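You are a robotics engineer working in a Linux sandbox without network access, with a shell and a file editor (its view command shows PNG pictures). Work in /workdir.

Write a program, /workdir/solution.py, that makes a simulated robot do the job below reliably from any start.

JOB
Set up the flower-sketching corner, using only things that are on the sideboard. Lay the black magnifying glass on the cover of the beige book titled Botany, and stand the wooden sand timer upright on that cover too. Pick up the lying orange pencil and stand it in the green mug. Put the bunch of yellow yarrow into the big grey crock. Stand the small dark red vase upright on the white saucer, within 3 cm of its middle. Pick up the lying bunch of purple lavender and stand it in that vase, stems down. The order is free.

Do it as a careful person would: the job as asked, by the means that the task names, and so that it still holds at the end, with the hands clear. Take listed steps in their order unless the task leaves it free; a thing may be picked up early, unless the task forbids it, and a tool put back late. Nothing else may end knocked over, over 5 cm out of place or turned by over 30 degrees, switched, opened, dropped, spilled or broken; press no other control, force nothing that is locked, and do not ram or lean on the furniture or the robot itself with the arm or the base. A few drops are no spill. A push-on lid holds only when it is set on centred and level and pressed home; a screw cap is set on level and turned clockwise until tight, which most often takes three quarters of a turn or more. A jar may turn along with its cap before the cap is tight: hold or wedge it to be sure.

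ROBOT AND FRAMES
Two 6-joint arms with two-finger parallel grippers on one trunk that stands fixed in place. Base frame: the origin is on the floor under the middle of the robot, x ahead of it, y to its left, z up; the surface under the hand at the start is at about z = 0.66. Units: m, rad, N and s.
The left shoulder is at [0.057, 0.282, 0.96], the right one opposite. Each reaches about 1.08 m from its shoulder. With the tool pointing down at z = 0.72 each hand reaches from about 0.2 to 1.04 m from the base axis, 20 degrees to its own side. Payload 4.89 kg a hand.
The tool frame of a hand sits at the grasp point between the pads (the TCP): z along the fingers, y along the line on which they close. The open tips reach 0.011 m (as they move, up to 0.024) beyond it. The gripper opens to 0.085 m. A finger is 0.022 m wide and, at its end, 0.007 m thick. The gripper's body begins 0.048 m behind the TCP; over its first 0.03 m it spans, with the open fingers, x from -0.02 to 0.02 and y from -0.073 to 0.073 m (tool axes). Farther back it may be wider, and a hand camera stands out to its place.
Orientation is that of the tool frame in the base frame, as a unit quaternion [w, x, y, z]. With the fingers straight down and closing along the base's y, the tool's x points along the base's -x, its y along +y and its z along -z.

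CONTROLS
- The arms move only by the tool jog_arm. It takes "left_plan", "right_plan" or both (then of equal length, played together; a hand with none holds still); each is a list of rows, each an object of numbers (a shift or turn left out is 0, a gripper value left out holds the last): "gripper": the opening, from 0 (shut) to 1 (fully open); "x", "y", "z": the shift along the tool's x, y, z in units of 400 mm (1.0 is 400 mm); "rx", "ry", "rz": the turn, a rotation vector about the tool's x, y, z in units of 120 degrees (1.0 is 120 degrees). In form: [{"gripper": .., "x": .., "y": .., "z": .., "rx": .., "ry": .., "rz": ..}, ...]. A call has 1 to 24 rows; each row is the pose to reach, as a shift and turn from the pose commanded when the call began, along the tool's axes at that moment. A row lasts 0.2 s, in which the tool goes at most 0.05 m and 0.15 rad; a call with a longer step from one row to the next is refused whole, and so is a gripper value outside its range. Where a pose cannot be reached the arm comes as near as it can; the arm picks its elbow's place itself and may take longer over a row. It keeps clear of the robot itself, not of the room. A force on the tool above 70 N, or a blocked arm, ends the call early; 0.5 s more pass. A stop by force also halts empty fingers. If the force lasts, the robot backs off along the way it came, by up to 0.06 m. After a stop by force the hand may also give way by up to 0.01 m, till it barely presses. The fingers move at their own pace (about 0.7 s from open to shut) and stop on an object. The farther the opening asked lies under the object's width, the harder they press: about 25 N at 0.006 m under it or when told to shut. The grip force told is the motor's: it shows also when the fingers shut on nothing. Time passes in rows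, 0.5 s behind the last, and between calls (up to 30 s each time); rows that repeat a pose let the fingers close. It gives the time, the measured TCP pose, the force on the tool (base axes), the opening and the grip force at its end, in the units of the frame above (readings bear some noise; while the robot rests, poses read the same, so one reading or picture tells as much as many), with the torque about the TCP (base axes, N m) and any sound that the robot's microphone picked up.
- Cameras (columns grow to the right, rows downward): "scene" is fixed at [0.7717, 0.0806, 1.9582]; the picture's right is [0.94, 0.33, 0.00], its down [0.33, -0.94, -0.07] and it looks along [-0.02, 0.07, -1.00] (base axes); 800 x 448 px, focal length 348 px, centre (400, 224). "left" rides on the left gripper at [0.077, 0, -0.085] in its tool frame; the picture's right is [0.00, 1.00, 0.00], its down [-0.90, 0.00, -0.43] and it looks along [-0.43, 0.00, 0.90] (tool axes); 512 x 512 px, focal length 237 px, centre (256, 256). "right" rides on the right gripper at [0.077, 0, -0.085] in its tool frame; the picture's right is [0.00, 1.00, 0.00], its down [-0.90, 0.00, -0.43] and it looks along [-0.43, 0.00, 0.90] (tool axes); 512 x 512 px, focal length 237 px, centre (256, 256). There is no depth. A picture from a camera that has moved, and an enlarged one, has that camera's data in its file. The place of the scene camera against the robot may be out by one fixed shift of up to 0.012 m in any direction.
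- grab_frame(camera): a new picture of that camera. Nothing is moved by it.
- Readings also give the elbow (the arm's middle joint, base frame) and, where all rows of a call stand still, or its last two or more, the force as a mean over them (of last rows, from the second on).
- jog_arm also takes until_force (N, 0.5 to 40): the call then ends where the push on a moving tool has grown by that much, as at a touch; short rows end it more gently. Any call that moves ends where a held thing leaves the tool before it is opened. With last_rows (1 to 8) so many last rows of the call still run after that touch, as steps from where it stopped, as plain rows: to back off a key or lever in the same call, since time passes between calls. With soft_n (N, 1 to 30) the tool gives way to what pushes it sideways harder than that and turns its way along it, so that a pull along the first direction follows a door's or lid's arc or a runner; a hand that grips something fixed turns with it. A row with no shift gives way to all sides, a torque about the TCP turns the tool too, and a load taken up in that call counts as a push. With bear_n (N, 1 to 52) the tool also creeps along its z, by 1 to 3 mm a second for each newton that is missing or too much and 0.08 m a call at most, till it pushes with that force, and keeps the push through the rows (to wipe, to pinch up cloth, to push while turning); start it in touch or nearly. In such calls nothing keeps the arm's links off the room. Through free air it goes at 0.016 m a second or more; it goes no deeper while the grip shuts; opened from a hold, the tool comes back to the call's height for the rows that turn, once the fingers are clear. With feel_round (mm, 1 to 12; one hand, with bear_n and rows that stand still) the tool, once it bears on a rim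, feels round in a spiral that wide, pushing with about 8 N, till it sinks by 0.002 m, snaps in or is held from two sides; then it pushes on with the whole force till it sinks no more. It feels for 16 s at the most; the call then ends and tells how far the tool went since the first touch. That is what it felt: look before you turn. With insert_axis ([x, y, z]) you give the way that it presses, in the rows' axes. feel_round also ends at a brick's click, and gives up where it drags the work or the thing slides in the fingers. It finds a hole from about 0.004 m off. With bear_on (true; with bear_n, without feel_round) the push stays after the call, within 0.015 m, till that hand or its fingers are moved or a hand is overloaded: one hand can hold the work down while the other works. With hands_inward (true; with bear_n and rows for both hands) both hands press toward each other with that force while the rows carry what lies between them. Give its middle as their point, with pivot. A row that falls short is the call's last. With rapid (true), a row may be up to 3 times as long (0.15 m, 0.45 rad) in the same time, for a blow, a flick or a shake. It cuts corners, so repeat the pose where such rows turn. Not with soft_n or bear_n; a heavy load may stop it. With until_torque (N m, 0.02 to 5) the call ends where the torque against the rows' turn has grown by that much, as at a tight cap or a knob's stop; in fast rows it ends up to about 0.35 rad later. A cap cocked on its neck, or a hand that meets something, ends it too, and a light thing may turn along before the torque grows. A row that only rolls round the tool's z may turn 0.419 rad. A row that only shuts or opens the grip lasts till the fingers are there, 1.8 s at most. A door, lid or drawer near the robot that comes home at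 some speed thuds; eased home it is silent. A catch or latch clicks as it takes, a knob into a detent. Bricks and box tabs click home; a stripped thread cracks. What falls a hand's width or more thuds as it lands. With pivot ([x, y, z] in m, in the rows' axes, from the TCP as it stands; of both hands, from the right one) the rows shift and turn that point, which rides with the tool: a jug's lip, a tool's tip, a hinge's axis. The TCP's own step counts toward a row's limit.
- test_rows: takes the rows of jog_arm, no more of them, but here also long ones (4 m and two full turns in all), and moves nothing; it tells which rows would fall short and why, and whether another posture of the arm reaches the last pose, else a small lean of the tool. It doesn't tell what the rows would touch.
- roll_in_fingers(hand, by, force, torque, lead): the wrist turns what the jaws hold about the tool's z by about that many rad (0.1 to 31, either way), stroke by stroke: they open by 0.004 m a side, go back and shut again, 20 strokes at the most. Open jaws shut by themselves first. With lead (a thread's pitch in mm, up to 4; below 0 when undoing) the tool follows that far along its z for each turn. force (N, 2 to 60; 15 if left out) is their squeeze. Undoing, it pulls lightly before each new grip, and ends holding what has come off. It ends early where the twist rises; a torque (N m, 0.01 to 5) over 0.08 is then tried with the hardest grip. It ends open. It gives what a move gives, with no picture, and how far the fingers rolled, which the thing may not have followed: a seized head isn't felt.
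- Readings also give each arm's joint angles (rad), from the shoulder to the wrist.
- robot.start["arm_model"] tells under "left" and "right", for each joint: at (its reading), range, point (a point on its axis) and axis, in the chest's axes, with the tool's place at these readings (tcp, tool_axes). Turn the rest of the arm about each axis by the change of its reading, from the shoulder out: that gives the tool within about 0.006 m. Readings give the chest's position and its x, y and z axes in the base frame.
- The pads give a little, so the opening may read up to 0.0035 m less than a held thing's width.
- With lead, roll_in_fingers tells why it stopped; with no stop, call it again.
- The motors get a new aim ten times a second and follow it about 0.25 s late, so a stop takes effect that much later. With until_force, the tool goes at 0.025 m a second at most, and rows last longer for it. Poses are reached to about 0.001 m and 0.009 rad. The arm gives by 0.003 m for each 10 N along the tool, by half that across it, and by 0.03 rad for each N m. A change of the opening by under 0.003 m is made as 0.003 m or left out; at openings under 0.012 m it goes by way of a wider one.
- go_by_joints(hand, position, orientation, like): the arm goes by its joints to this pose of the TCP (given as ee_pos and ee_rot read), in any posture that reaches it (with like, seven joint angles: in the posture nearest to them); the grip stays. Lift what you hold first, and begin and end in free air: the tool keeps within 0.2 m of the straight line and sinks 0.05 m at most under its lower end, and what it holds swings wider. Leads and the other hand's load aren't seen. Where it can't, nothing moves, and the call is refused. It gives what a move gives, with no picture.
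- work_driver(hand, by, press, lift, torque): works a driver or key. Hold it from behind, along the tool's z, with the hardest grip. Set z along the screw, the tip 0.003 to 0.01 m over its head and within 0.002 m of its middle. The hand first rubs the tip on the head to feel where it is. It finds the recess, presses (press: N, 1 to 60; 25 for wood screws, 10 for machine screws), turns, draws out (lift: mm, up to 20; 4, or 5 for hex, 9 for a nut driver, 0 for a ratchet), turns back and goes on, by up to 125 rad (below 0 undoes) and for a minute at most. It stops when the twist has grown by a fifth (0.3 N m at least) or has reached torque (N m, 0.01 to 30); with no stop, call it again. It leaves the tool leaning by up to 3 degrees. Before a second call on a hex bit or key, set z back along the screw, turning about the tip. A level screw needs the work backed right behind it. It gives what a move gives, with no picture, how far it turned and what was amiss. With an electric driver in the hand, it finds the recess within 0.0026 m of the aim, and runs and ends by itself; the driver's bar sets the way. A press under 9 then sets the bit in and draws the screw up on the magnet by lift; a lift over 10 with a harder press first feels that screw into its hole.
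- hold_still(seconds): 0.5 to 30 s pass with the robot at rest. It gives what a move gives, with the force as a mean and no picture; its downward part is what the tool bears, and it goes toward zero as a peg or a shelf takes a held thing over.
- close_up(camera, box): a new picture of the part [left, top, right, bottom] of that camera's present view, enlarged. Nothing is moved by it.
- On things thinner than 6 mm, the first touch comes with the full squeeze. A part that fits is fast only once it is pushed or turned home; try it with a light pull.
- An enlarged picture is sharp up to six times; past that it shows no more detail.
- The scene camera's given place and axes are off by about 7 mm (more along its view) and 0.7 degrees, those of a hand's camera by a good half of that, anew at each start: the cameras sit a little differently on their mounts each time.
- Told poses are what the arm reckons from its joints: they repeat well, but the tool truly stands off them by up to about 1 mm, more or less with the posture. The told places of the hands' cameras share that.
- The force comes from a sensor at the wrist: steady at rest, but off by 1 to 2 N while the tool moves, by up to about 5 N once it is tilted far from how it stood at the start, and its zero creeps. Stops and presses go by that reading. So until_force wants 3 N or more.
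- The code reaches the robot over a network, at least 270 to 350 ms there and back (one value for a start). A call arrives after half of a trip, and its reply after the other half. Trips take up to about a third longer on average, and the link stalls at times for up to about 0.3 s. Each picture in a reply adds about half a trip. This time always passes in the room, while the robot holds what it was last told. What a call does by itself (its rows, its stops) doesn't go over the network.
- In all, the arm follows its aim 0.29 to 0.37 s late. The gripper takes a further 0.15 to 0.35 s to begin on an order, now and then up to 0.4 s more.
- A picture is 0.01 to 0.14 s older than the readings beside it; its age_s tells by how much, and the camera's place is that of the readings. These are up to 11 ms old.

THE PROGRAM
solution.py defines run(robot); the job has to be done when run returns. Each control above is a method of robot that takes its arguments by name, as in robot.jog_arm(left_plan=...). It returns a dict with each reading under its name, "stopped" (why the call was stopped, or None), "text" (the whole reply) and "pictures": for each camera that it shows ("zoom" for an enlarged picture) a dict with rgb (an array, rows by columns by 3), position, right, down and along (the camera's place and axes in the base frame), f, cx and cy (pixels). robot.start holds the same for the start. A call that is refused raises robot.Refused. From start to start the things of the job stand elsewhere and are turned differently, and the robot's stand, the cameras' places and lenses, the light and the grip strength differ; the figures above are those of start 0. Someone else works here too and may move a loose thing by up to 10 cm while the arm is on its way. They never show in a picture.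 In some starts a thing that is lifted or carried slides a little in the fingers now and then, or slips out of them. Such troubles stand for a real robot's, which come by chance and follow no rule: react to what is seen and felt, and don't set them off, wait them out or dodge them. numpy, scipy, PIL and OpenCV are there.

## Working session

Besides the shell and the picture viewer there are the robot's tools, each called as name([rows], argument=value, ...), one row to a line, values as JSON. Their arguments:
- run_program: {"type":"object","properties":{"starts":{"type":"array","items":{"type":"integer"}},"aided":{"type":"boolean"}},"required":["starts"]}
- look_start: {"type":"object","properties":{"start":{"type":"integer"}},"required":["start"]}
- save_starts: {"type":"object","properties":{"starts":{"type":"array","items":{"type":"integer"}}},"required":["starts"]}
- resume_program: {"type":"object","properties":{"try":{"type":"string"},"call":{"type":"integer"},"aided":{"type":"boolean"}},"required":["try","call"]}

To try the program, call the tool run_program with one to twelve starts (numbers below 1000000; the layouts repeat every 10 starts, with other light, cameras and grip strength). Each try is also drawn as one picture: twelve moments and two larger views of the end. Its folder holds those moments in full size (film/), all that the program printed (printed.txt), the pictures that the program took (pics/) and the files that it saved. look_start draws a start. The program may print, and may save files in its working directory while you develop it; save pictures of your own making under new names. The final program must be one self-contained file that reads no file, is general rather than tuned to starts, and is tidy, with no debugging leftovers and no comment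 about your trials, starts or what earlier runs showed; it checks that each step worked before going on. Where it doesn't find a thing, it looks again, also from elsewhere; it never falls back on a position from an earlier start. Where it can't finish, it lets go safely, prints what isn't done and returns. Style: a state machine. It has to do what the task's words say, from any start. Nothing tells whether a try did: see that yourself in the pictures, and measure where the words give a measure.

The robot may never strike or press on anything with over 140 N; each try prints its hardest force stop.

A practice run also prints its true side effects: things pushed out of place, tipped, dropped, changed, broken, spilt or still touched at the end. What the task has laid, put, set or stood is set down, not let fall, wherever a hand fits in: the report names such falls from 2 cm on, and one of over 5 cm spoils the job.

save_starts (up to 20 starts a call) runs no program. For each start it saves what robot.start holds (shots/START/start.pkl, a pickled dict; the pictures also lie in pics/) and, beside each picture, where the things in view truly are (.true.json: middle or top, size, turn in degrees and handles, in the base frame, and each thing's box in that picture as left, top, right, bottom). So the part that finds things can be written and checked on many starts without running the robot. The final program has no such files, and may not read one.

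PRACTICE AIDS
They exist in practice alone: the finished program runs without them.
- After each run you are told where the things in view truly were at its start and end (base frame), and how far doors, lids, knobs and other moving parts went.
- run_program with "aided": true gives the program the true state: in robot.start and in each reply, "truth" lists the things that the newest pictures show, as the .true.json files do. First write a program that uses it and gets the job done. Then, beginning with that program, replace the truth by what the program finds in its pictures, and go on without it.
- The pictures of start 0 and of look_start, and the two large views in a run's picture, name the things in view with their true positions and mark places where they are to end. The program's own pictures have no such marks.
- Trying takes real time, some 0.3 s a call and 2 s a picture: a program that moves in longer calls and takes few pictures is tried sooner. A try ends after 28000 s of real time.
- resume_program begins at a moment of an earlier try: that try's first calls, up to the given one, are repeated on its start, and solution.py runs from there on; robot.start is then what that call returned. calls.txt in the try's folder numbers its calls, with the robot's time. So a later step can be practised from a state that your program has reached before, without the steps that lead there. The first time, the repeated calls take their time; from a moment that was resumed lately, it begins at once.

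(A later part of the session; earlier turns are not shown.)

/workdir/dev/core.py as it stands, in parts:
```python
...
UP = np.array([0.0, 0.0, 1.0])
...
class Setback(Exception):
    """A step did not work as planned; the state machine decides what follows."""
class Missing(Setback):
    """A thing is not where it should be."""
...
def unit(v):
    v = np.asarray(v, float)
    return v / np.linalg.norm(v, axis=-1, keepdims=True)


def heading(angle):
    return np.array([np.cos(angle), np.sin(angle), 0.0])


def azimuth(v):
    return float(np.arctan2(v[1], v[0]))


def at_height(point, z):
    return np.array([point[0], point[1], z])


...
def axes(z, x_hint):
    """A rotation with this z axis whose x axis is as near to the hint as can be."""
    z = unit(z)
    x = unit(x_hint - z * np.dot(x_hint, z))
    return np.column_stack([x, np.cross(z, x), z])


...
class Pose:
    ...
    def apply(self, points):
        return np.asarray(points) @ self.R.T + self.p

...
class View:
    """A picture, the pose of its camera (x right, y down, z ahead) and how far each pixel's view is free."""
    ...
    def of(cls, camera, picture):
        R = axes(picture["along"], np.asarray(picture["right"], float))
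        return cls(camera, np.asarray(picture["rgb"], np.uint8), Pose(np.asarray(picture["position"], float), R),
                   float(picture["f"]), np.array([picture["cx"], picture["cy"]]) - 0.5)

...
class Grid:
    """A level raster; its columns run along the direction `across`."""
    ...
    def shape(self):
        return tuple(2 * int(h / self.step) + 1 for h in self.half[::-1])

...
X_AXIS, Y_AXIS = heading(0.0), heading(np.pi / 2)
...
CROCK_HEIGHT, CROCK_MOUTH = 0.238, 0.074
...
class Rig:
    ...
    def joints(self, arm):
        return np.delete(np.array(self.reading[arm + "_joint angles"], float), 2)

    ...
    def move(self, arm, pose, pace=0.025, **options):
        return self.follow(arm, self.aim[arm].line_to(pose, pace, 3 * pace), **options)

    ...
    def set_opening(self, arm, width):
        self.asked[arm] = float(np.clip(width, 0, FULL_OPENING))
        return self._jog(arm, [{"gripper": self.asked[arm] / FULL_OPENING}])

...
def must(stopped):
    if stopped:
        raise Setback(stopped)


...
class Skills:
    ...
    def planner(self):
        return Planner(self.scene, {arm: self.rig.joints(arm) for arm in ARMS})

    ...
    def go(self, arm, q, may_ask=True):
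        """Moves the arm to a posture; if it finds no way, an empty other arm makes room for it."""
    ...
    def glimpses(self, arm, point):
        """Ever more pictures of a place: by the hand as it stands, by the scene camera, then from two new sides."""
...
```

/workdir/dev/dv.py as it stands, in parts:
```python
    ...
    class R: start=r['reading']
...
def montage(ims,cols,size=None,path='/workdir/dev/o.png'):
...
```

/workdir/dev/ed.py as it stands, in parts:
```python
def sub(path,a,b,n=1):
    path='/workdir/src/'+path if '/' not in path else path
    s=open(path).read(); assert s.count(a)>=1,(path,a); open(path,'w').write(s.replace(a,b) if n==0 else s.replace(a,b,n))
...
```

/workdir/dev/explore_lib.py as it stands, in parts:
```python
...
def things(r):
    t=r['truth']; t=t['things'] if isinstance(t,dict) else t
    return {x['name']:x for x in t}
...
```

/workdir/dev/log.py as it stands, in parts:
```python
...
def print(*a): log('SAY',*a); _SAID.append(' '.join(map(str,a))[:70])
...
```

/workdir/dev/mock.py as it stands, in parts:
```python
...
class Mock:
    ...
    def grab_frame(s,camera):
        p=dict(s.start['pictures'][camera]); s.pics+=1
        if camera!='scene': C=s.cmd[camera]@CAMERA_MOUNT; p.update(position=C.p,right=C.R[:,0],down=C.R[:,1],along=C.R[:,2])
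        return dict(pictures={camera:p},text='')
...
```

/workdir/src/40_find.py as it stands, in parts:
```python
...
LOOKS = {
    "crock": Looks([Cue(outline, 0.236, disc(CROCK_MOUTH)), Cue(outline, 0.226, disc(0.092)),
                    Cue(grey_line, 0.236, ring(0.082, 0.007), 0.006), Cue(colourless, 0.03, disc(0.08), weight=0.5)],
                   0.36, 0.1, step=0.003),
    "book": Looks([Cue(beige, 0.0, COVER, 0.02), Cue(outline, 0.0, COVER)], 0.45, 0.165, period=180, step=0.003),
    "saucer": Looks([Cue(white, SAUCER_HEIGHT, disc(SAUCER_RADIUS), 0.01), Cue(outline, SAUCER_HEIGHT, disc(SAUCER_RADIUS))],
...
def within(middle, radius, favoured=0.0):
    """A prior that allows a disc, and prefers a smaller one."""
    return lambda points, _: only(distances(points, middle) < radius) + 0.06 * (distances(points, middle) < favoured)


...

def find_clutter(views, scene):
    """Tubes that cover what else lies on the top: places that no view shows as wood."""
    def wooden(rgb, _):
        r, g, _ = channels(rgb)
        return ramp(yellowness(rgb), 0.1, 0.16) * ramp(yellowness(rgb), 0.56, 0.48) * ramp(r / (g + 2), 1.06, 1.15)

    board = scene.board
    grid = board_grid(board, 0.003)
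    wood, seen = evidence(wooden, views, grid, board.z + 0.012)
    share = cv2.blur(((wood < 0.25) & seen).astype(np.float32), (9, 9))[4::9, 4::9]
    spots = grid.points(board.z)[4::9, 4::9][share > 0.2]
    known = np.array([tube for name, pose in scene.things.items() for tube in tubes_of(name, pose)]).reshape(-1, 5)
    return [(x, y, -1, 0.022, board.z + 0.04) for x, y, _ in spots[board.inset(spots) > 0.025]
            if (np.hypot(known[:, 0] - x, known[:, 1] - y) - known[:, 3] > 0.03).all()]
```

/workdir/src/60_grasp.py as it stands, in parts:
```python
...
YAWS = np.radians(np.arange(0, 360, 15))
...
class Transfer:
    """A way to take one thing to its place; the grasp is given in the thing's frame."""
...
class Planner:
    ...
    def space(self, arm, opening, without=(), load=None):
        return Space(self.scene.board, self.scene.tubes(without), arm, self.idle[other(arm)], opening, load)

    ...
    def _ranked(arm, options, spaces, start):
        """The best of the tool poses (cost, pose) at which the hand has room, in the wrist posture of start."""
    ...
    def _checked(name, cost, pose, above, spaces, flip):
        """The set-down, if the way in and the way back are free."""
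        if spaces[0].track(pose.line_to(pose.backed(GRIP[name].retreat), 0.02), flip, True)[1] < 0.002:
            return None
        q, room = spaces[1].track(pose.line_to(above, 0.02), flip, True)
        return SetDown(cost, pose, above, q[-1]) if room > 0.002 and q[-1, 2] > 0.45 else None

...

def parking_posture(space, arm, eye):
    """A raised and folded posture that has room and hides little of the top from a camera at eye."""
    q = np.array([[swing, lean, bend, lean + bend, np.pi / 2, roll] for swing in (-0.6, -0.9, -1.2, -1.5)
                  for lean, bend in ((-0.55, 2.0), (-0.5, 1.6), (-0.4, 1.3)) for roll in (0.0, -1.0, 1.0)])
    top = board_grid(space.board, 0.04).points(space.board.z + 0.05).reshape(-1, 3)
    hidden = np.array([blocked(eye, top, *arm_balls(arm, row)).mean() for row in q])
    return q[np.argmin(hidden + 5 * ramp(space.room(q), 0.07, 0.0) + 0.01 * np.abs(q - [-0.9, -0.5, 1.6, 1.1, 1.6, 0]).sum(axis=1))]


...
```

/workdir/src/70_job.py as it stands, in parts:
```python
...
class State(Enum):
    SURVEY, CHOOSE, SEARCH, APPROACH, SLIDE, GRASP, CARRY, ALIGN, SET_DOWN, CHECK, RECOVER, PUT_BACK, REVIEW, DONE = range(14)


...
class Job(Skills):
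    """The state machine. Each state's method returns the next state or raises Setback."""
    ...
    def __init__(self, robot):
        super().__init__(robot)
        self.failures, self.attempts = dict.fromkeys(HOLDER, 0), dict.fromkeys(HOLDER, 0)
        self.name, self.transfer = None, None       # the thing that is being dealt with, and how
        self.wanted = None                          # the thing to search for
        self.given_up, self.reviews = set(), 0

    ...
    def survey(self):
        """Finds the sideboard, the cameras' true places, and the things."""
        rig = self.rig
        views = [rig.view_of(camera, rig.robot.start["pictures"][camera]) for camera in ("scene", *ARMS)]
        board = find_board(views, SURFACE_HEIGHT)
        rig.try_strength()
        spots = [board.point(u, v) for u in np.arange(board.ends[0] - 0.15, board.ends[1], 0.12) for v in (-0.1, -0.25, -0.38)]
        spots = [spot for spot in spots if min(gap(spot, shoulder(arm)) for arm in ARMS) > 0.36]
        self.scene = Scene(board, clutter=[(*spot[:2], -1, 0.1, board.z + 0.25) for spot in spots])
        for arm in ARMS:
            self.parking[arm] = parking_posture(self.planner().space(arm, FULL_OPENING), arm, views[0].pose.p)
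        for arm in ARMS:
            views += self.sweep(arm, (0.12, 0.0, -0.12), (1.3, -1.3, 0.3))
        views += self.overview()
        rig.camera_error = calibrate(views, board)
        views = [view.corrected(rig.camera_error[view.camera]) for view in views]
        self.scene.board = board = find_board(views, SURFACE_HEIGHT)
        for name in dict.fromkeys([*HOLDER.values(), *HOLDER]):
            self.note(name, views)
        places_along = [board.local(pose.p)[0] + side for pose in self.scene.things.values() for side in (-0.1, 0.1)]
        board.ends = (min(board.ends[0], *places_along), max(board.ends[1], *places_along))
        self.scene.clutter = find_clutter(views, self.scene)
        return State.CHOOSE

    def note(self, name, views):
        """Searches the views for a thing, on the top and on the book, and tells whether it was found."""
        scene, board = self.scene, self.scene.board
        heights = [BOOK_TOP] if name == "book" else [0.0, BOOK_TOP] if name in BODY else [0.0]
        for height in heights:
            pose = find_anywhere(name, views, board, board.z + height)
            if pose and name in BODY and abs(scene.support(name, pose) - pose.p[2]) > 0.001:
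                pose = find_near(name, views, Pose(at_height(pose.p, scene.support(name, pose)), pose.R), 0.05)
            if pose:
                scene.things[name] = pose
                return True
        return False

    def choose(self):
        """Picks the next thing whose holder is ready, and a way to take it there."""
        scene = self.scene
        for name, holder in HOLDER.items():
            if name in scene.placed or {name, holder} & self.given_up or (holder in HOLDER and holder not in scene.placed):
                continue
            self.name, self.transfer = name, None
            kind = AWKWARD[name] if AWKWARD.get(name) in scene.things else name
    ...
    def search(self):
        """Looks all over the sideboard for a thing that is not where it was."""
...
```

```bash
cd /workdir; cat src/00_head.py src/30_view.py; sed -n 1,200p src/40_find.py
```

```text
"""Sets up the flower-sketching corner on the sideboard."""
from dataclasses import dataclass, field, replace
from enum import Enum
from itertools import combinations, islice, product

import cv2
import numpy as np
from scipy import ndimage
from scipy.optimize import least_squares
from scipy.spatial.transform import Rotation

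UP = np.array([0.0, 0.0, 1.0])
ARMS = ("left", "right")


class Setback(Exception):
    """A step did not work as planned; the state machine decides what follows."""


class Missing(Setback):
    """A thing is not where it should be."""

    def __init__(self, name):
        super().__init__(f"the {name} is not where it should be")
        self.name = name


def other(arm):
    return ARMS[1 - ARMS.index(arm)]


# ---------------------------------------------------------------- geometry

def unit(v):
    v = np.asarray(v, float)
    return v / np.linalg.norm(v, axis=-1, keepdims=True)


def heading(angle):
    return np.array([np.cos(angle), np.sin(angle), 0.0])


def azimuth(v):
    return float(np.arctan2(v[1], v[0]))


def at_height(point, z):
    return np.array([point[0], point[1], z])


def gap(a, b):
    """Horizontal distance of two points."""
    return float(np.hypot(a[0] - b[0], a[1] - b[1]))


def turn(rotvec):
    return Rotation.from_rotvec(rotvec).as_matrix()


def turn_between(a, b):
    """The shortest rotation that takes direction a to direction b."""
    axis = np.cross(a, b)
    sine = np.linalg.norm(axis)
    return np.eye(3) if sine < 1e-9 else turn(axis / sine * np.arctan2(sine, np.dot(a, b)))


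def axes(z, x_hint):
    """A rotation with this z axis whose x axis is as near to the hint as can be."""
    z = unit(z)
    x = unit(x_hint - z * np.dot(x_hint, z))
    return np.column_stack([x, np.cross(z, x), z])


@dataclass(frozen=True)
class Pose:
    p: np.ndarray
    R: np.ndarray

    def __matmul__(self, other):
        return Pose(self.p + self.R @ other.p, self.R @ other.R)

    def inverse(self):
        return Pose(-self.R.T @ self.p, self.R.T)

    def apply(self, points):
        return np.asarray(points) @ self.R.T + self.p

    def shifted(self, by):
        return Pose(self.p + by, self.R)

    def backed(self, by):
        return self.shifted(-by * self.R[:, 2])

    def line_to(self, other, step=0.01, angle=0.05):
        """Evenly spaced poses on the straight way to the other pose, without this one."""
        spin = Rotation.from_matrix(self.R.T @ other.R).as_rotvec()
        count = int(max(np.linalg.norm(other.p - self.p) / step, np.linalg.norm(spin) / angle)) + 1
        parts = np.arange(1, count + 1) / count
        turns = turn(parts[:, None] * spin)
        return [Pose(self.p + k * (other.p - self.p), self.R @ r) for k, r in zip(parts, turns)]


# ---------------------------------------------------------------- pictures

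CAMERA_MOUNT = Pose(np.array([0.077, 0.0, -0.085]), axes([-0.4305, 0.0, 0.9026], np.array([0.0, 1.0, 0.0])))


@dataclass
class View:
    """A picture, the pose of its camera (x right, y down, z ahead) and how far each pixel's view is free."""
    camera: str
    rgb: np.ndarray
    pose: Pose
    f: float
    centre: np.ndarray
    free: np.ndarray = None

    @classmethod
    def of(cls, camera, picture):
        R = axes(picture["along"], np.asarray(picture["right"], float))
        return cls(camera, np.asarray(picture["rgb"], np.uint8), Pose(np.asarray(picture["position"], float), R),
                   float(picture["f"]), np.array([picture["cx"], picture["cy"]]) - 0.5)

    @property
    def size(self):
        return np.array(self.rgb.shape[1::-1])

    def pixels(self, points):
        local = (np.asarray(points) - self.pose.p) @ self.pose.R
        return self.centre + self.f * local[..., :2] / np.maximum(local[..., 2:], 1e-4)

    def rays(self, pixels):
        flat = (np.asarray(pixels, float) - self.centre) / self.f
        return np.concatenate([flat, np.ones_like(flat[..., :1])], axis=-1) @ self.pose.R.T

    def on_plane(self, pixels, z):
        rays = self.rays(pixels)
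        return self.pose.p + rays * (z - self.pose.p[2]) / np.minimum(rays[..., 2:], -1e-6)

    def grain(self, point):
        """The size of a pixel at that point."""
        return float((point - self.pose.p) @ self.pose.R[:, 2]) / self.f

    def corrected(self, error):
        return replace(self, pose=self.pose @ Pose(error[:3], turn(error[3:])))

    def hide(self, centres, radii):
        """Notes that these balls block the view."""
        rays = unit(self.rays(np.dstack(np.meshgrid(*(np.arange(1.5, n, 4) for n in self.size))))).astype(np.float32)
        offset = (centres - self.pose.p).astype(np.float32)
        limit = np.sum(offset ** 2, axis=1) - radii.astype(np.float32) ** 2
        along = rays @ offset[limit > 0].T
        free = np.where(along > np.sqrt(limit[limit > 0]), along, 100).min(axis=2, initial=100)
        free = cv2.resize(free, tuple(map(int, self.size)), interpolation=cv2.INTER_NEAREST)
        self.free = free if self.free is None else np.minimum(self.free, free)

    def flat(self, grid, z):
        """The picture as seen from straight above, true to scale at height z, and the size of its pixels there.

        The size is infinite where the view is blocked.
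        """
        corner = grid.place(0, 0, z)
        local = self.pose.R.T @ np.column_stack([grid.place(1, 0, z) - corner, grid.place(0, 1, z) - corner, corner - self.pose.p])
        warp = np.vstack([self.f * local[:2] + np.outer(self.centre, local[2]), local[2]])
        image, coarser = self.rgb, grid.step / max(self.grain(at_height(grid.middle, z)), 3e-4)
        if coarser > 1.4:
            image = cv2.GaussianBlur(image, (0, 0), 0.4 * min(coarser, 6))
        size, flags = grid.shape[::-1], cv2.WARP_INVERSE_MAP
        rgb = cv2.warpPerspective(image, warp, size, flags=flags | cv2.INTER_LINEAR, borderMode=cv2.BORDER_REPLICATE)
        free = cv2.warpPerspective(self.free, warp, size, flags=flags | cv2.INTER_NEAREST)
        columns, rows = np.arange(size[0], dtype=np.float32), np.arange(size[1], dtype=np.float32)[:, None]
        x, y, depth = (a * columns + (b * rows + c) for a, b, c in local.astype(np.float32))
        seen = (depth > 0) & (free ** 2 > x ** 2 + y ** 2 + depth ** 2)
        return rgb.astype(np.float32), np.where(seen, depth / np.float32(self.f), np.float32(np.inf))


@dataclass
class Grid:
    """A level raster; its columns run along the direction `across`."""
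    middle: np.ndarray
    half: tuple
    step: float
    across: np.ndarray = field(default_factory=lambda: heading(0.0))

    @property
    def shape(self):
        return tuple(2 * int(h / self.step) + 1 for h in self.half[::-1])

    def place(self, column, row, z):
        column, row = (np.asarray(k, float)[..., None] - n // 2 for k, n in zip((column, row), self.shape[::-1]))
        return at_height(self.middle, z) + self.step * (column * self.across + row * np.cross(UP, self.across))

    def points(self, z):
        return self.place(*np.meshgrid(np.arange(self.shape[1]), np.arange(self.shape[0])), z)


def blur(image, sigma):
    return cv2.GaussianBlur(image.astype(np.float32), (0, 0), sigma)


def channels(rgb):
    return rgb[..., 0], rgb[..., 1], rgb[..., 2]


def ramp(values, low, high):
    """Rises from 0 at low to 1 at high."""
    return np.clip((values - low) / (high - low), 0, 1).astype(np.float32)


def saturation(rgb):
    r, g, b = channels(rgb)
    most = np.maximum(np.maximum(r, g), b)
    return (most - np.minimum(np.minimum(r, g), b)) / (most + 4)


def yellowness(rgb):
    """0 for red, 1 for yellow, more for green; shade and white glare leave it unchanged."""
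    r, g, b = channels(rgb)
    return np.clip((g - b) / np.maximum(r - b, 12), -1, 2)


def is_wood(rgb):
    r, g, _ = channels(rgb)
    return (saturation(rgb) > 0.52) & (r > 1.3 * g) & (r > 45) & (yellowness(rgb) > 0.1)


# ---------------------------------------------------------------- the sideboard and the cameras' mounts

SURFACE_HEIGHT = 0.66


def find_board(views, z):
    """Fits a rectangle to the wooden top; its far long side is the one at the wall."""
    grid = Grid(np.array([0.45, 0.1, z]), (0.9, 1.3), 0.004)
    flats = [(is_wood(rgb), np.isfinite(grain)) for rgb, grain in (view.flat(grid, z) for view in views)]
    wood = np.sum([wooden & seen for wooden, seen in flats], axis=0)
    rest = np.sum([~wooden & seen for wooden, seen in flats], axis=0)
    labels, count = ndimage.label(ndimage.binary_opening((wood > 0) & (wood >= 0.5 * rest), iterations=3))
    if count == 0:
        raise Setback("the sideboard is not in view")
    top = labels == 1 + np.argmax(np.bincount(labels.ravel())[1:])
    points = grid.points(z)
    bare = ndimage.binary_dilation((wood == 0) & (rest > 0), iterations=3)
    edge = points[top & ~ndimage.binary_erosion(top) & bare]
    angles = np.radians(np.arange(-89, 90, 0.25))
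    counts = [np.bincount(np.maximum((edge @ heading(a) - 0.35) / 0.008, 0).astype(int), minlength=2)[1:] for a in angles]
    best = int(np.argmax([np.convolve(c, [1, 2, 1]).max() for c in counts]))
    inward = heading(angles[best])
    far = np.percentile(points[top] @ inward, 99) + 0.005
    for width in (0.025, 0.012, 0.007):
        line = edge[np.abs(edge @ inward - far) < width]
        if len(line) < 40:
            raise Setback("the sideboard's back edge is not in view")
        normal = np.linalg.svd(line - line.mean(axis=0), full_matrices=False)[2][1]
        inward = unit(at_height(normal * np.sign(normal @ inward), 0))
        far = float(np.median(line @ inward))
    u, v = points[top] @ np.cross(UP, inward), points[top] @ inward - far
    rows = np.bincount((np.maximum(-v, 0) / 0.008).astype(int))
    depth = 0.008 * (1 + np.flatnonzero(rows > 0.45 * np.median(rows[:40]))[-1])
    ends = np.percentile(u, [0.1, 99.9]) + [-0.005, 0.005]
    return Board(at_height(inward * (far + 0.002), z), inward, depth, tuple(ends), z)


def board_grid(board, step, border=0.0):
    half = ((board.ends[1] - board.ends[0]) / 2 + border, board.depth / 2 + border)
    return Grid(board.point(np.mean(board.ends), -board.depth / 2), half, step, -board.along)


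def wood_grain(view, grid, z):
    """The fine pattern of the top; zero where the view shows anything else or is too coarse."""
    rgb, grain = view.flat(grid, z)
    tone = np.log(rgb[..., 1] + 20)
    plain = is_wood(blur(rgb, 1)) & (np.abs(blur(tone, 1) - blur(tone, 8)) < 0.25)
    return (blur(tone, 1) - blur(tone, 5)) * ndimage.binary_erosion(plain & (grain < 0.0032), iterations=4)


def grain_matches(a, b, grid, z, reach):
    """Points at which two views show the same patch of grain, each pair with two directions weighted by how sure it is."""
    (high, wide), found = (16, 36), []
    shared = cv2.blur(((a != 0) & (b != 0)).astype(np.float32), (2 * wide + 1, 2 * high + 1))
    b = np.pad(b, reach)
    for row in range(high, a.shape[0] - high, 20):
        for column in range(wide, a.shape[1] - wide, 36):
            if shared[row, column] < 0.8:
                continue
            patch = a[row - high:row + high + 1, column - wide:column + wide + 1]
            area = b[row - high:row + high + 2 * reach + 1, column - wide:column + wide + 2 * reach + 1]
            score = cv2.matchTemplate(area, patch, cv2.TM_CCOEFF_NORMED)
            j, i = np.unravel_index(np.argmax(score[1:-1, 1:-1]), (2 * reach - 1,) * 2)
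            peak = score[j:j + 3, i:i + 3]
            slope = np.array([peak[1, 2] - peak[1, 0], peak[2, 1] - peak[0, 1]]) / 2
            twist = (peak[0, 0] + peak[2, 2] - peak[0, 2] - peak[2, 0]) / 4
            bend = -np.array([[peak[1] @ [1, -2, 1], twist], [twist, peak[:, 1] @ [1, -2, 1]]])
            strengths, directions = np.linalg.eigh(bend)
            if peak[1, 1] < 0.7 or strengths[0] < 1e-4:
                continue
            to = np.array([column + i + 1 - reach, row + j + 1 - reach]) + np.clip(np.linalg.solve(bend, slope), -1, 1)
            ways = unit(grid.place(*directions, 0) - grid.place(0, 0, 0)) * np.sqrt(strengths / strengths[1])[:, None]
            found.append((grid.place(column, row, z), grid.place(*to, z), *ways))
    return np.reshape(found, (-1, 4, 3))


def calibrate(views, board):
    """Finds how each camera truly sits, such that the wood's grain agrees in all views."""
    cameras = sorted({view.camera for view in views})
    spread = np.concatenate([[0.012] * 3 + [0.012] * 3 if c == "scene" else [0.004] * 3 + [0.007] * 3 for c in cameras])
    state, grid, z = np.zeros(len(spread)), board_grid(board, 0.0015), board.z

    def placed(x):
        return [view.corrected(x[6 * cameras.index(view.camera):][:6]) for view in views]

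    def misfit(x):
        now = placed(x)
        apart = np.concatenate([np.einsum("nk,nwk->nw", now[i].on_plane(a, z) - now[j].on_plane(b, z), ways)
                                for i, j, a, b, ways in pairs]).ravel() / (0.00025 * reach)
        return np.concatenate([apart / (1 + apart ** 2) ** 0.375, x / spread])

    for reach in (26, 10, 4, 3):
        now, pairs = placed(state), []
        grains = [wood_grain(view, grid, z) for view in now]
        for i, j in combinations(range(len(views)), 2):
            found = [] if views[i].camera == views[j].camera == "scene" else grain_matches(grains[i], grains[j], grid, z, reach)
            if len(found):
                pairs.append((i, j, now[i].pixels(found[:, 0]), now[j].pixels(found[:, 1]), found[:, 2:]))
        if not pairs:
            raise Setback("the cameras' views do not overlap")
        state = least_squares(misfit, state, x_scale=spread, max_nfev=20).x
    return dict(zip(cameras, state.reshape(-1, 6)))
# ---------------------------------------------------------------- finding things
# A feature turns a picture from above, with the size of its pixels, into values from 0 to 1.

def green(rgb, _):
    r, g, b = channels(rgb)
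    return ramp(g / (r + 2), 0.74, 0.95) * ramp((g - b) / (g + 10), 0.08, 0.2)


def stem_green(rgb, _):
    r, g, b = channels(rgb)
    return ramp(g / (r + 2), 0.88, 1.0) * ramp((g - b) / (g + 10), 0.12, 0.25) * ramp(g, 190, 140)


def deep_green(rgb, _):
    r, g, b = channels(rgb)
    return ramp((g - np.maximum(r, b)) / (g + 10), 0.05, 0.2)


def purple(rgb, _):
    r, g, b = channels(rgb)
    return ramp((b - g) / (b + 10), 0.06, 0.25) * ramp((r - g) / (b + 10), 0.0, 0.08)


def yellow(rgb, _):
    r, g, _ = channels(rgb)
    return ramp(yellowness(rgb), 0.52, 0.66) * ramp(saturation(rgb), 0.55, 0.72) * ramp(g / (r + 2), 1.0, 0.92)


def beige(rgb, _):
    r, g, b = channels(rgb)
    return ramp(yellowness(rgb), 0.5, 0.62) * ramp(saturation(rgb), 0.62, 0.5) * ramp(r - b, 18, 40) * ramp(g / (r + 2), 1.08, 1.02)


def light_wood(rgb, _):
    tone = yellowness(rgb)
    return ramp(tone, 0.4, 0.5) * ramp(tone, 0.78, 0.66) * ramp(saturation(rgb), 0.36, 0.48)


def orange(rgb, _):
    return ramp(yellowness(rgb), 0.37, 0.47) * ramp(yellowness(rgb), 0.85, 0.75) * ramp(saturation(rgb), 0.5, 0.65)


def twine(rgb, _):
    tone = yellowness(rgb)
    return ramp(tone, 0.5, 0.62) * ramp(tone, 1.0, 0.88) * ramp(saturation(rgb), 0.25, 0.36)


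def colourless(rgb, _):
    return ramp(saturation(rgb), 0.34, 0.2) * ramp(rgb[..., 1], 20, 45)


def white(rgb, step):
    return colourless(rgb, step) * ramp(rgb[..., 1], 90, 150)


def sandy(rgb, _):
    return ramp(saturation(rgb), 0.56, 0.4) * ramp(rgb[..., 1], 50, 80)


def dark_red(rgb, _):
    r, g, _ = channels(rgb)
    return ramp(yellowness(rgb), 0.24, 0.14) * ramp(r / (g + 3), 1.3, 1.8)


def narrow(image, size, step, operation):
    """What is left of the image when light (opening) or dark (closing) parts narrower than size are taken out."""
    return cv2.morphologyEx(image, operation, np.ones((2 * int(size / step / 2) + 1,) * 2, np.uint8))


def dark_line(rgb, step):
    return ramp(rgb[..., 0] / (narrow(rgb[..., 0], 0.014, step, cv2.MORPH_CLOSE) + 4), 0.85, 0.45)


def dark_spot(rgb, step):
    return ramp(rgb[..., 0] / (narrow(rgb[..., 0], 0.045, step, cv2.MORPH_CLOSE) + 4), 0.8, 0.3)


def light_line(rgb, step):
    lighter = rgb[..., 1] / (narrow(rgb[..., 1], 0.014, step, cv2.MORPH_OPEN) + 4)
    return ramp(lighter, 1.08, 1.35) * ramp(rgb[..., 0] / (rgb[..., 1] + 2), 1.0, 1.12)


def grey_line(rgb, step):
    return ramp(rgb[..., 1] / (narrow(rgb[..., 1], 0.035, step, cv2.MORPH_OPEN) + 4), 1.05, 1.5) * colourless(rgb, step)


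def redder(rgb, step):
    """Light wood on a paler ground."""
    r, g, b = channels(blur(rgb, 1))
    tone = (g + b) / (2 * r + 2)
    return ramp(narrow(tone, 0.05, step, cv2.MORPH_CLOSE) - tone, 0.03, 0.1) * ramp(yellowness(rgb), 0.34, 0.42) * ramp(r, 60, 100)


def orientation(image):
    """The gradient with its angle doubled, as a complex number; summed over the channels."""
    x, y = (cv2.Sobel(image, cv2.CV_32F, *order, scale=1 / 8) for order in ((1, 0), (0, 1)))
    return np.atleast_3d((x * x - y * y) + 2j * x * y).sum(axis=2).astype(np.complex64)


def outline(rgb, _):
    edges = orientation(np.log(blur(rgb, 0.8) + 12))
    return edges / (np.abs(edges) + 0.004)


# A shape gives the signed distance of points (x, y) from its border.

def disc(radius):
    return lambda x, y: np.hypot(x, y) - radius


def ring(radius, half):
    return lambda x, y: np.abs(np.hypot(x, y) - radius) - half


def profile(*corners):
    """Runs along x; the corners give its half width at rising x."""
    places, halves = zip(*corners)
    return lambda x, y: np.maximum(np.maximum(places[0] - x, x - places[-1]), np.abs(y) - np.interp(x, places, halves))


def bar(start, end, half):
    return profile((start, half), (end, half))


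def joined(*shapes):
    return lambda x, y: np.min([shape(x, y) for shape in shapes], axis=0)


@dataclass(frozen=True)
class Cue:
    """A feature that fills a shape at some height over the thing's frame, and is absent in a margin around it."""
    feature: callable
    height: float
    shape: callable
    margin: float = 0.0
    weight: float = 1.0

    def kernel(self, x, y, step):
        distance = self.shape(x, y).astype(np.float32)
        if self.feature is outline:
            band = np.exp(-(distance / (1.2 * step)) ** 2)
            return np.conj(orientation(distance / step)) * band / band.sum()
        inside = ramp(distance, step / 2, -step / 2)
        around = ramp(distance, self.margin + step / 2, self.margin - step / 2) - inside
        return inside / inside.sum() - around / max(around.sum(), 1)


@dataclass(frozen=True)
class Looks:
    """How a thing looks: cues within `reach` of the point `middle` on its x axis, repeating after `period` degrees.

    A fit of `least` is enough to tell it from anything else.
    """
    cues: list
    least: float
    reach: float
    middle: float = 0.0
    period: float = 0.0
    step: float = 0.002


COVER = bar(-BOOK_SIZE[0] / 2, BOOK_SIZE[0] / 2, BOOK_SIZE[1] / 2)
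TIE = bar(0.012, 0.024, 0.0055)
LAVENDER_STEMS = joined(bar(0.002, 0.07, 0.004), profile((0.07, 0.006), (0.1, 0.012)), profile((0.1, 0.006), (0.152, 0.015)))
VASE_SIDE = profile((0.0, 0.018), (0.02, 0.03), (0.042, 0.034), (0.065, 0.028), (0.09, 0.0135), (0.108, 0.017))
TIMER_PLATES = joined(bar(-0.001, 0.013, TIMER_RADIUS), bar(0.068, 0.082, TIMER_RADIUS))
LOOKS = {
    "crock": Looks([Cue(outline, 0.236, disc(CROCK_MOUTH)), Cue(outline, 0.226, disc(0.092)),
                    Cue(grey_line, 0.236, ring(0.082, 0.007), 0.006), Cue(colourless, 0.03, disc(0.08), weight=0.5)],
                   0.36, 0.1, step=0.003),
    "book": Looks([Cue(beige, 0.0, COVER, 0.02), Cue(outline, 0.0, COVER)], 0.45, 0.165, period=180, step=0.003),
    "saucer": Looks([Cue(white, SAUCER_HEIGHT, disc(SAUCER_RADIUS), 0.01), Cue(outline, SAUCER_HEIGHT, disc(SAUCER_RADIUS))],
                    0.42, 0.075, step=0.003),
    "mug": Looks([Cue(outline, MUG_HEIGHT, disc(MUG_RIM - 0.001)), Cue(colourless, MUG_HEIGHT, disc(0.035), 0.008),
                  Cue(deep_green, 0.02, disc(0.036), weight=0.7), Cue(deep_green, 0.065, bar(0.043, 0.072, 0.007), 0.01, 0.7)],
                 0.39, 0.09, period=360, step=0.003),
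    "vase": Looks([Cue(dark_red, 0.035, disc(0.032), 0.008), Cue(dark_spot, VASE_HEIGHT, disc(0.016), 0.004),
                   Cue(outline, VASE_HEIGHT, disc(VASE_LIP - 0.001))], 0.38, 0.045),
    "timer": Looks([Cue(light_wood, TIMER_HEIGHT, disc(TIMER_RADIUS), 0.005), Cue(outline, TIMER_HEIGHT, disc(TIMER_RADIUS)),
                    Cue(light_wood, 0.005, disc(TIMER_RADIUS), 0.005, 0.4)], 0.42, 0.027),
    "magnifier": Looks([Cue(dark_line, 0.005, ring(LENS_RADIUS - 0.0015, 0.002), 0.005),
                        Cue(dark_line, 0.005, bar(LENS_RADIUS, LENS_TO_END, 0.004), 0.005)], 0.42, 0.062, 0.029, 360),
    "pencil": Looks([Cue(light_line, 0.005, bar(0.003, 0.175, 0.0038), 0.005)], 0.5, 0.098, 0.089, 180),
    "lavender": Looks([Cue(purple, 0.016, bar(0.156, 0.202, 0.022), 0.008), Cue(light_line, 0.012, TIE, 0.006, 0.4),
                       Cue(green, 0.008, LAVENDER_STEMS, 0.007)], 0.45, 0.115, 0.103, 360, 0.003),
    "yarrow": Looks([Cue(yellow, 0.02, bar(0.178, 0.208, 0.05), 0.01, 0.7), Cue(light_line, 0.012, TIE, 0.006, 0.4),
                     Cue(green, 0.01, bar(0.0, 0.06, 0.005), 0.007, 0.7),
                     Cue(green, 0.014, profile((0.06, 0.008), (0.172, 0.038)), 0.012, 0.7)], 0.35, 0.135, 0.105, 360, 0.003),
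    "tipped vase": Looks([Cue(dark_red, 0.03, VASE_SIDE, 0.008), Cue(outline, 0.03, VASE_SIDE)], 0.4, 0.07, 0.054, 360, 0.003),
    "tipped timer": Looks([Cue(light_wood, 0.019, TIMER_PLATES, 0.007), Cue(outline, 0.019, TIMER_PLATES, weight=0.7),
                           Cue(sandy, 0.014, bar(0.017, 0.031, 0.005), 0.006, 0.8)], 0.4, 0.052, 0.04, 360),
}
LOOKS["cramped lavender"] = LOOKS["lavender"]
TIMER_ON_COVER = Looks([Cue(redder, TIMER_HEIGHT - 0.003, disc(0.018), 0.008), Cue(outline, TIMER_HEIGHT, disc(TIMER_RADIUS)),
                        Cue(redder, 0.005, disc(TIMER_RADIUS), 0.008, 0.8), Cue(outline, 0.006, disc(TIMER_RADIUS), weight=0.6)],
                       0.39, 0.03)
LOWER_END = {
    "lavender": Looks([Cue(stem_green, 0.0, bar(0.002, 0.07, 0.004), 0.005), Cue(twine, 0.0, TIE, 0.004, 0.6),
                       Cue(outline, 0.0, bar(0.002, 0.07, 0.0042), weight=0.6)], 0.27, 0.045, 0.036, 360, 0.0015),
    "pencil": Looks([Cue(orange, 0.0, bar(0.015, 0.09, 0.0038), 0.004), Cue(outline, 0.0, bar(0.015, 0.09, 0.0038))],
```

```bash
cd /workdir; cp -r src /tmp/src_087; python3 - <<'E'
exec(open('/workdir/dev/ed.py').read())
sub('40_find.py','''def find_clutter(views, scene):''','''def find_across_mouth(view, crock):
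    """The pose of yarrow that has caught across the crock's mouth, by a view from above; or None."""
    mouth = crock.p + CROCK_HEIGHT * UP
    if unit(view.pose.p - mouth)[2] < 0.8:
        return None
    found = search(LOOKS["yarrow"], [view], Grid(mouth, (0.07, 0.07), 1), mouth[2] - 0.02, within(mouth, 0.07))
    return found.pose if found.fit > LOOKS["yarrow"].least and found.visible > 0.75 else None


def find_clutter(views, scene):''')
sub('60_grasp.py','''

def parking_posture(''','''
    def press(self, arm, spot, start):
        """A push straight down into the crock's mouth at that spot with the shut fingers, as deep as can be; or None."""
        rim, spaces = self.scene.things["crock"].p[2] + CROCK_HEIGHT, [self.space(arm, 0.0, ["yarrow"])] * 2
        options = [(100 * (0.06 - depth), Pose(at_height(spot, rim - depth), axes(-UP, heading(yaw))))
                   for depth in (0.06, 0.045, 0.03) for yaw in YAWS]
        downs = (self._checked("yarrow", cost, pose, Pose(at_height(spot, rim + 0.07), pose.R), spaces, np.sign(start[4]))
                 for cost, pose in self._ranked(arm, options, spaces, start))
        return next(filter(None, downs), None)


def parking_posture(''')
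sub('70_job.py','SET_DOWN, CHECK, RECOVER, PUT_BACK, REVIEW, DONE = range(14)','SET_DOWN, CHECK, NUDGE, RECOVER, PUT_BACK, REVIEW, DONE = range(15)')
sub('70_job.py','self.given_up, self.reviews = set(), 0','self.given_up, self.nudges, self.reviews = set(), 0, 0')
sub('70_job.py','''            return State.CHOOSE
        raise Missing(name)
''','''            return State.CHOOSE
        if name == "yarrow" and self.nudges < 3:
            return State.NUDGE
        raise Missing(name)

    def nudge(self):
        """Presses lightly on the stems of yarrow that has caught across the crock's mouth, so that it slides in."""
        rig, arm, crock = self.rig, self.transfer.arm, self.scene.things["crock"]
        self.nudges += 1
        sightings = (find_across_mouth(view, crock) for view in self.glimpses(arm, crock.p + CROCK_HEIGHT * UP))
        pose = next(filter(None, sightings), None)
        if pose is None:
            raise Missing("yarrow")
        down = self.planner().press(arm, pose.apply(0.065 * X_AXIS), rig.joints(arm))
        if down is None:
            raise Setback("the yarrow has caught on the rim, out of reach")
        self.go(arm, down.q_above)
        rig.set_opening(arm, 0.0)
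        rig.move(arm, down.pose, 0.004, until_force=5)
        must(rig.move(arm, down.above, 0.008))
        return State.CHECK
''')
E
cat > /tmp/hk.py <<'E'

_sv=Job.survey
def _survey2(s):
    rb=s.rig.robot
    rb.start=dict(rb.start); rb.start['pictures']={c:rb.grab_frame(camera=c)['pictures'][c] for c in ('scene','left','right')}
    _sv(s)
    s.scene.things['yarrow']=s.scene.things['crock']
    s.name='yarrow'; s.transfer=Transfer('yarrow','right',0,None,Pose(np.zeros(3),np.eye(3)),None,None)
    return State.CHECK
Job.survey=_survey2
Job.choose=lambda s: State.DONE
Job.search=lambda s: State.DONE
E
bash dev/mk.sh dev/truth.py dev/log.py /tmp/hk.py
python3 - <<'E'
exec(open('/workdir/dev/dv.py').read())
from PIL import Image
d='/workdir/runs/087_start215/pics/'
crock=Pose(np.array([0.708,-0.368,0.66]),np.eye(3))
for n in ('121_zoom','124_zoom','129_zoom','133_zoom','323_zoom'):
    p=json.load(open(d+n+'.json')); p['rgb']=np.array(Image.open(d+n+'.png').convert('RGB'))
    v=View.of('x',p); v.free=np.full(v.rgb.shape[:2],100,np.float32)
    mouth=crock.p+CROCK_HEIGHT*UP
    f=search(LOOKS["yarrow"], [v], Grid(mouth, (0.07, 0.07), 1), mouth[2] - 0.02, within(mouth, 0.07))
    print(n,unit(v.pose.p-mouth)[2].round(2),round(f.fit,2),round(f.visible,2),f.pose.apply(.065*X_AXIS)-mouth,np.degrees(azimuth(f.pose.R[:,0])).round())
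ims=[np.array(Image.open(d+n+'.png').convert('RGB')) for n in ('121_zoom','124_zoom','129_zoom')]
montage([ims[0][60:400,240:600],ims[1][60:310,110:360],ims[2][60:310,160:410]],3,(620,620))
E
```

```text
121_zoom 0.96 0.42 1.0 [ 0.0177 -0.0003 -0.02  ] -173.0
124_zoom 0.87 0.45 1.0 [ 0.018   0.0069 -0.02  ] -167.0
129_zoom 0.81 0.47 1.0 [ 0.0061 -0.0124 -0.02  ] 168.0
133_zoom 0.96 0.39 1.0 [ 0.0157 -0.0009 -0.02  ] -173.0
323_zoom 0.96 0.39 1.0 [ 0.0157 -0.0009 -0.02  ] -173.0
```

View /workdir/dev/o.png

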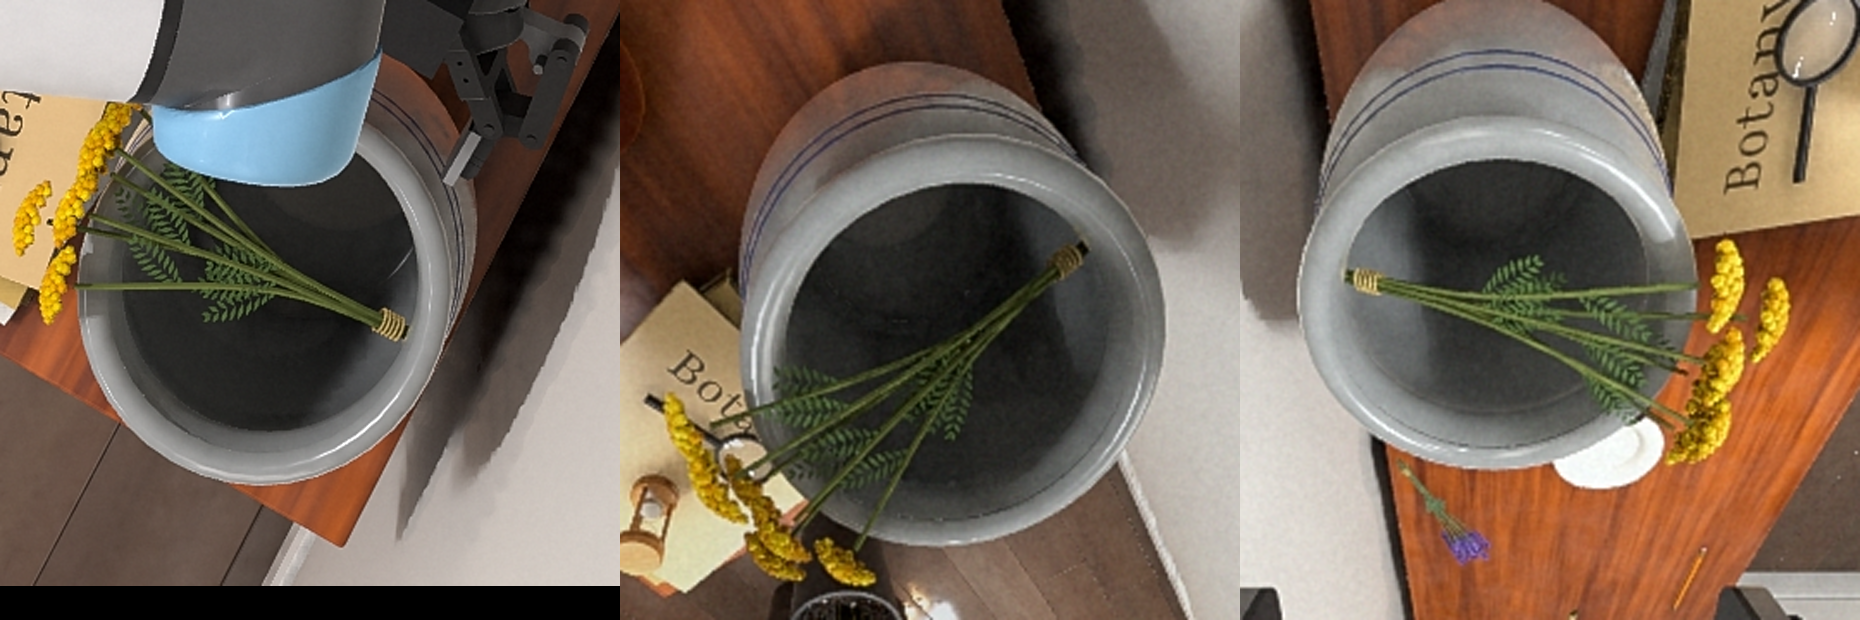

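```bash
cd /workdir; python3 - <<'E'
exec(open('/workdir/dev/ed.py').read())
sub('40_find.py','[2] < 0.8:\n        return None\n    found = search(LOOKS["yarrow"]','[2] < 0.85:\n        return None\n    found = search(LOOKS["yarrow"]')
sub('40_find.py','found.fit > LOOKS["yarrow"].least and found.visible > 0.75','found.fit > 0.8 * LOOKS["yarrow"].least and found.visible > 0.75')
sub('70_job.py','pose.apply(0.065 * X_AXIS)','pose.apply(0.075 * X_AXIS)')
E
bash dev/mk.sh dev/truth.py dev/log.py /tmp/hk.py; sed -n 1,195p src/20_plan.py
```

```text
# ---------------------------------------------------------------- free space

@dataclass
class Board:
    """The sideboard's top: a point on its back edge, the way to the wall, and its extent."""
    origin: np.ndarray
    inward: np.ndarray
    depth: float
    ends: tuple
    z: float

    @property
    def along(self):
        return np.cross(UP, self.inward)

    def local(self, points):
        offset = np.asarray(points)[..., :2] - self.origin[:2]
        return offset @ self.along[:2], offset @ self.inward[:2]

    def point(self, u, v, height=0.0):
        return at_height(self.origin + u * self.along + v * self.inward, self.z + height)

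    def inset(self, points):
        """How far points lie inside the top's edges."""
        u, v = self.local(points)
        return np.min([u - self.ends[0], self.ends[1] - u, v + self.depth, -v], axis=0)


WALL_GAP = 0.024            # between the sideboard's back edge and the wall


class Space:
    """Tells how much room one arm, with what it holds, has in given postures.

    Obstacles are upright tubes (x, y, inner radius, outer radius, top); solid ones have a negative inner radius.
    """

    def __init__(self, board, tubes, arm, other_q, opening, load=None):
        self.board, self.arm = board, arm
        self.tubes = np.reshape(tubes, (-1, 5))
        fingers, hand = finger_balls(opening), hand_balls(opening)
        load = np.zeros((0, 4)) if load is None else load
        self.tool = np.vstack([hand, fingers, load])
        self.body = len(hand)
        self.other, self.other_radii = arm_balls(other(arm), other_q, 0.07)
        self.other_radii[:LINK_BALLS] += 0.015

    def clearance(self, centres, radii):
        """Each ball's distance from the wall and the things on the sideboard."""
        room = WALL_GAP - self.board.local(centres)[1] - radii
        if len(self.tubes):
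            x, y, inner, outer, top = self.tubes.T
            low = centres[..., 2] - radii < top.max() + 0.06
            near = centres[low]
            out = np.hypot(near[:, :1] - x, near[:, 1:2] - y)
            aside, above = np.maximum(out - outer, inner - out), near[:, 2:] - top
            distance = np.hypot(np.maximum(aside, 0), np.maximum(above, 0)) + np.minimum(np.maximum(aside, above), 0)
            room[low] = np.minimum(room[low], distance.min(axis=1) - np.broadcast_to(radii, low.shape)[low])
        return room

    @staticmethod
    def _apart(a, a_radii, b, b_radii):
        square = (a ** 2).sum(-1)[..., None] + (b ** 2).sum(-1)[..., None, :] - 2 * a @ np.swapaxes(b, -1, -2)
        return (np.sqrt(np.maximum(square, 0)) - a_radii[:, None] - b_radii).min(axis=(-1, -2))

    def hand_room(self, p, R, touching=False):
        """Room of the hand alone. When touching, the pads and the load may meet the top."""
        centres, radii = np.einsum("nij,mj->nmi", R, self.tool[:, :3]) + p[:, None], self.tool[:, 3]
        height = centres[..., 2] - radii - self.board.z
        height = height[:, :self.body] + 0.006 if touching else height
        room = np.minimum(self.clearance(centres, radii), beam_distance(centres) - radii - 0.01)
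        return np.minimum(room.min(axis=1), height.min(axis=1)), centres

    def room(self, q, touching=False):
        """The least distance from anything, for each row of joint angles."""
        q = np.atleast_2d(q)
        valid = ~np.isnan(q).any(axis=1)
        result = np.full(len(q), -1.0)
        if not valid.any():
            return result
        chain = arm_chain(self.arm, q[valid])
        room, tool = self.hand_room(chain["p"], chain["R"], touching)
        links, radii = link_balls(self.arm, chain)
        moving, sizes = links[:, BASE_BALLS:], radii[BASE_BALLS:]
        outer = np.concatenate([links[:, MID_BALLS + 4:], tool], axis=1)
        outer_radii = np.concatenate([radii[MID_BALLS + 4:], self.tool[:, 3]])
        result[valid] = np.min([
            room, self.clearance(moving, sizes).min(axis=1) - 0.008,
            (moving[..., 2] - sizes).min(axis=1) - self.board.z - 0.01,
            (beam_distance(moving) - sizes).min(axis=1) - 0.01,
            self._apart(outer, outer_radii, links[:, :INNER_BALLS], radii[:INNER_BALLS]) - 0.005,
            self._apart(tool, self.tool[:, 3], links[:, INNER_BALLS:MID_BALLS], radii[INNER_BALLS:MID_BALLS]),
            self._apart(moving, sizes, self.other, self.other_radii) - 0.012,
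            self._apart(tool, self.tool[:, 3], self.other, self.other_radii) - 0.008], axis=0)
        return result

    def track(self, poses, flip, touching=False):
        """Joint angles along the poses and the least room on the way; no room where a joint would jump."""
        q = joints_for(self.arm, poses, flip)
        if np.isnan(q).any() or (len(q) > 1 and np.abs(np.diff(q, axis=0)).max() > 0.35):
            return q, -1.0
        return q, float(self.room(q, touching).min())

    def route(self, start, goal, rng, upright=None, inset=-np.inf, margin=0.02):
        """Corners of a free way in joint space, or None.

        Upright is a tool direction that has to keep pointing up; the tool stays by inset inside the top's edges.
        """
        ends = np.array([start, goal])
        end_room = self.room(ends) - 0.002
        end_points = arm_chain(self.arm, ends)["p"]
        inset = min(inset, self.board.inset(end_points).min() - 0.015)

        def free(a, b):
            q = joint_line(a, b, 0.025)
            chain = arm_chain(self.arm, q)
            away = np.linalg.norm(chain["p"][:, None] - end_points, axis=2)
            needed = np.minimum(margin, (end_room + 0.2 * np.maximum(away - 0.02, 0)).min(axis=1))
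            if upright is not None and (chain["R"] @ upright)[:, 2].min() < 0.96:
                return False
            if a[4] * b[4] < 0 and not flip_allowed(chain["p"]):
                return False
            if not (self.in_bounds(chain["p"]) | (away.min(axis=1) < 0.05)).all() or self.board.inset(chain["p"]).min() < inset:
                return False
            return all((self.room(q[k::4]) >= needed[k::4]).all() for k in range(min(4, len(q))))

        if free(start, goal):
            return [start, goal]
        trees = [[(start, None)], [(goal, None)]]
        for attempt in range(260):
            via = self._sample(ends, attempt, rng, upright)
            if via is None or self.room(via)[0] < margin:
                continue
            joined = [self._connect(tree, via, free) for tree in trees]
            if all(joined):
                return shortened(branch(trees[0])[::-1] + branch(trees[1])[1:], free)
        return None

    def in_bounds(self, points):
        """Keeps the hand away from the parts of the room that were not looked at."""
        u, v = self.board.local(points)
        near = (u > self.board.ends[0] - 0.05) & (u < self.board.ends[1] - 0.1) & (v > -self.board.depth - 0.15)
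        return (near | (points[:, 2] > 1.05) | (np.hypot(points[:, 0], points[:, 1]) < 0.62)) & (points[:, 0] > 0.1)

    def _sample(self, ends, attempt, rng, upright):
        """A posture to try as a corner: first straight above the ends, then ever farther afield."""
        if attempt < 6:
            q = ends[attempt % 2]
            pose = tool_poses(self.arm, q)[0]
            pose = pose.shifted((0.07 * UP - 0.03 * self.board.inward) * (1 + attempt // 2))
        elif upright is not None or attempt % 3 == 0:
            q = ends[rng.integers(2)]
            a, b = arm_chain(self.arm, ends)["p"]
            place = a + rng.random() * (b - a) + rng.normal(0, 0.07, 3) + rng.uniform(0, 0.2) * UP
            pose = Pose(place, turn(UP * rng.normal(0, 0.8)) @ tool_poses(self.arm, q)[0].R)
        else:
            q = ends[0] + rng.random(6) * (ends[1] - ends[0]) + rng.normal(0, 0.2 + attempt / 500, 6)
            q = np.clip(q - [0, rng.uniform(0, 0.4), 0, 0, 0, 0], JOINT_LOW, JOINT_HIGH)
            same_posture = ends[0, 4] * ends[1, 4] > 0
            return None if abs(q[4]) < 0.4 or (same_posture and q[4] * ends[0, 4] < 0) else q
        q = joints_for(self.arm, [pose], np.sign(q[4]))[0]
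        return None if np.isnan(q).any() else q

    @staticmethod
    def _connect(tree, via, free):
        for node in sorted(tree, key=lambda node: np.abs(node[0] - via).sum())[:3]:
            if free(node[0], via):
                tree.append((via, node))
                return True
        return False


def flip_allowed(points):
    """A change of the wrist's posture has to keep the tool near the straight line and not let it sink."""
    straight = np.linspace(points[0], points[-1], len(points))
    return (np.linalg.norm(points - straight, axis=1).max() < 0.18
            and points[:, 2].min() > min(points[0, 2], points[-1, 2]) - 0.04)


def branch(tree):
    corners, node = [], tree[-1]
    while node:
        corners.append(node[0])
        node = node[1]
    return corners


def shortened(corners, free):
    kept, index = [corners[0]], 0
    while index < len(corners) - 1:
        index = next(k for k in range(len(corners) - 1, index, -1) if k == index + 1 or free(corners[index], corners[k]))
        kept.append(corners[index])
    return kept
```

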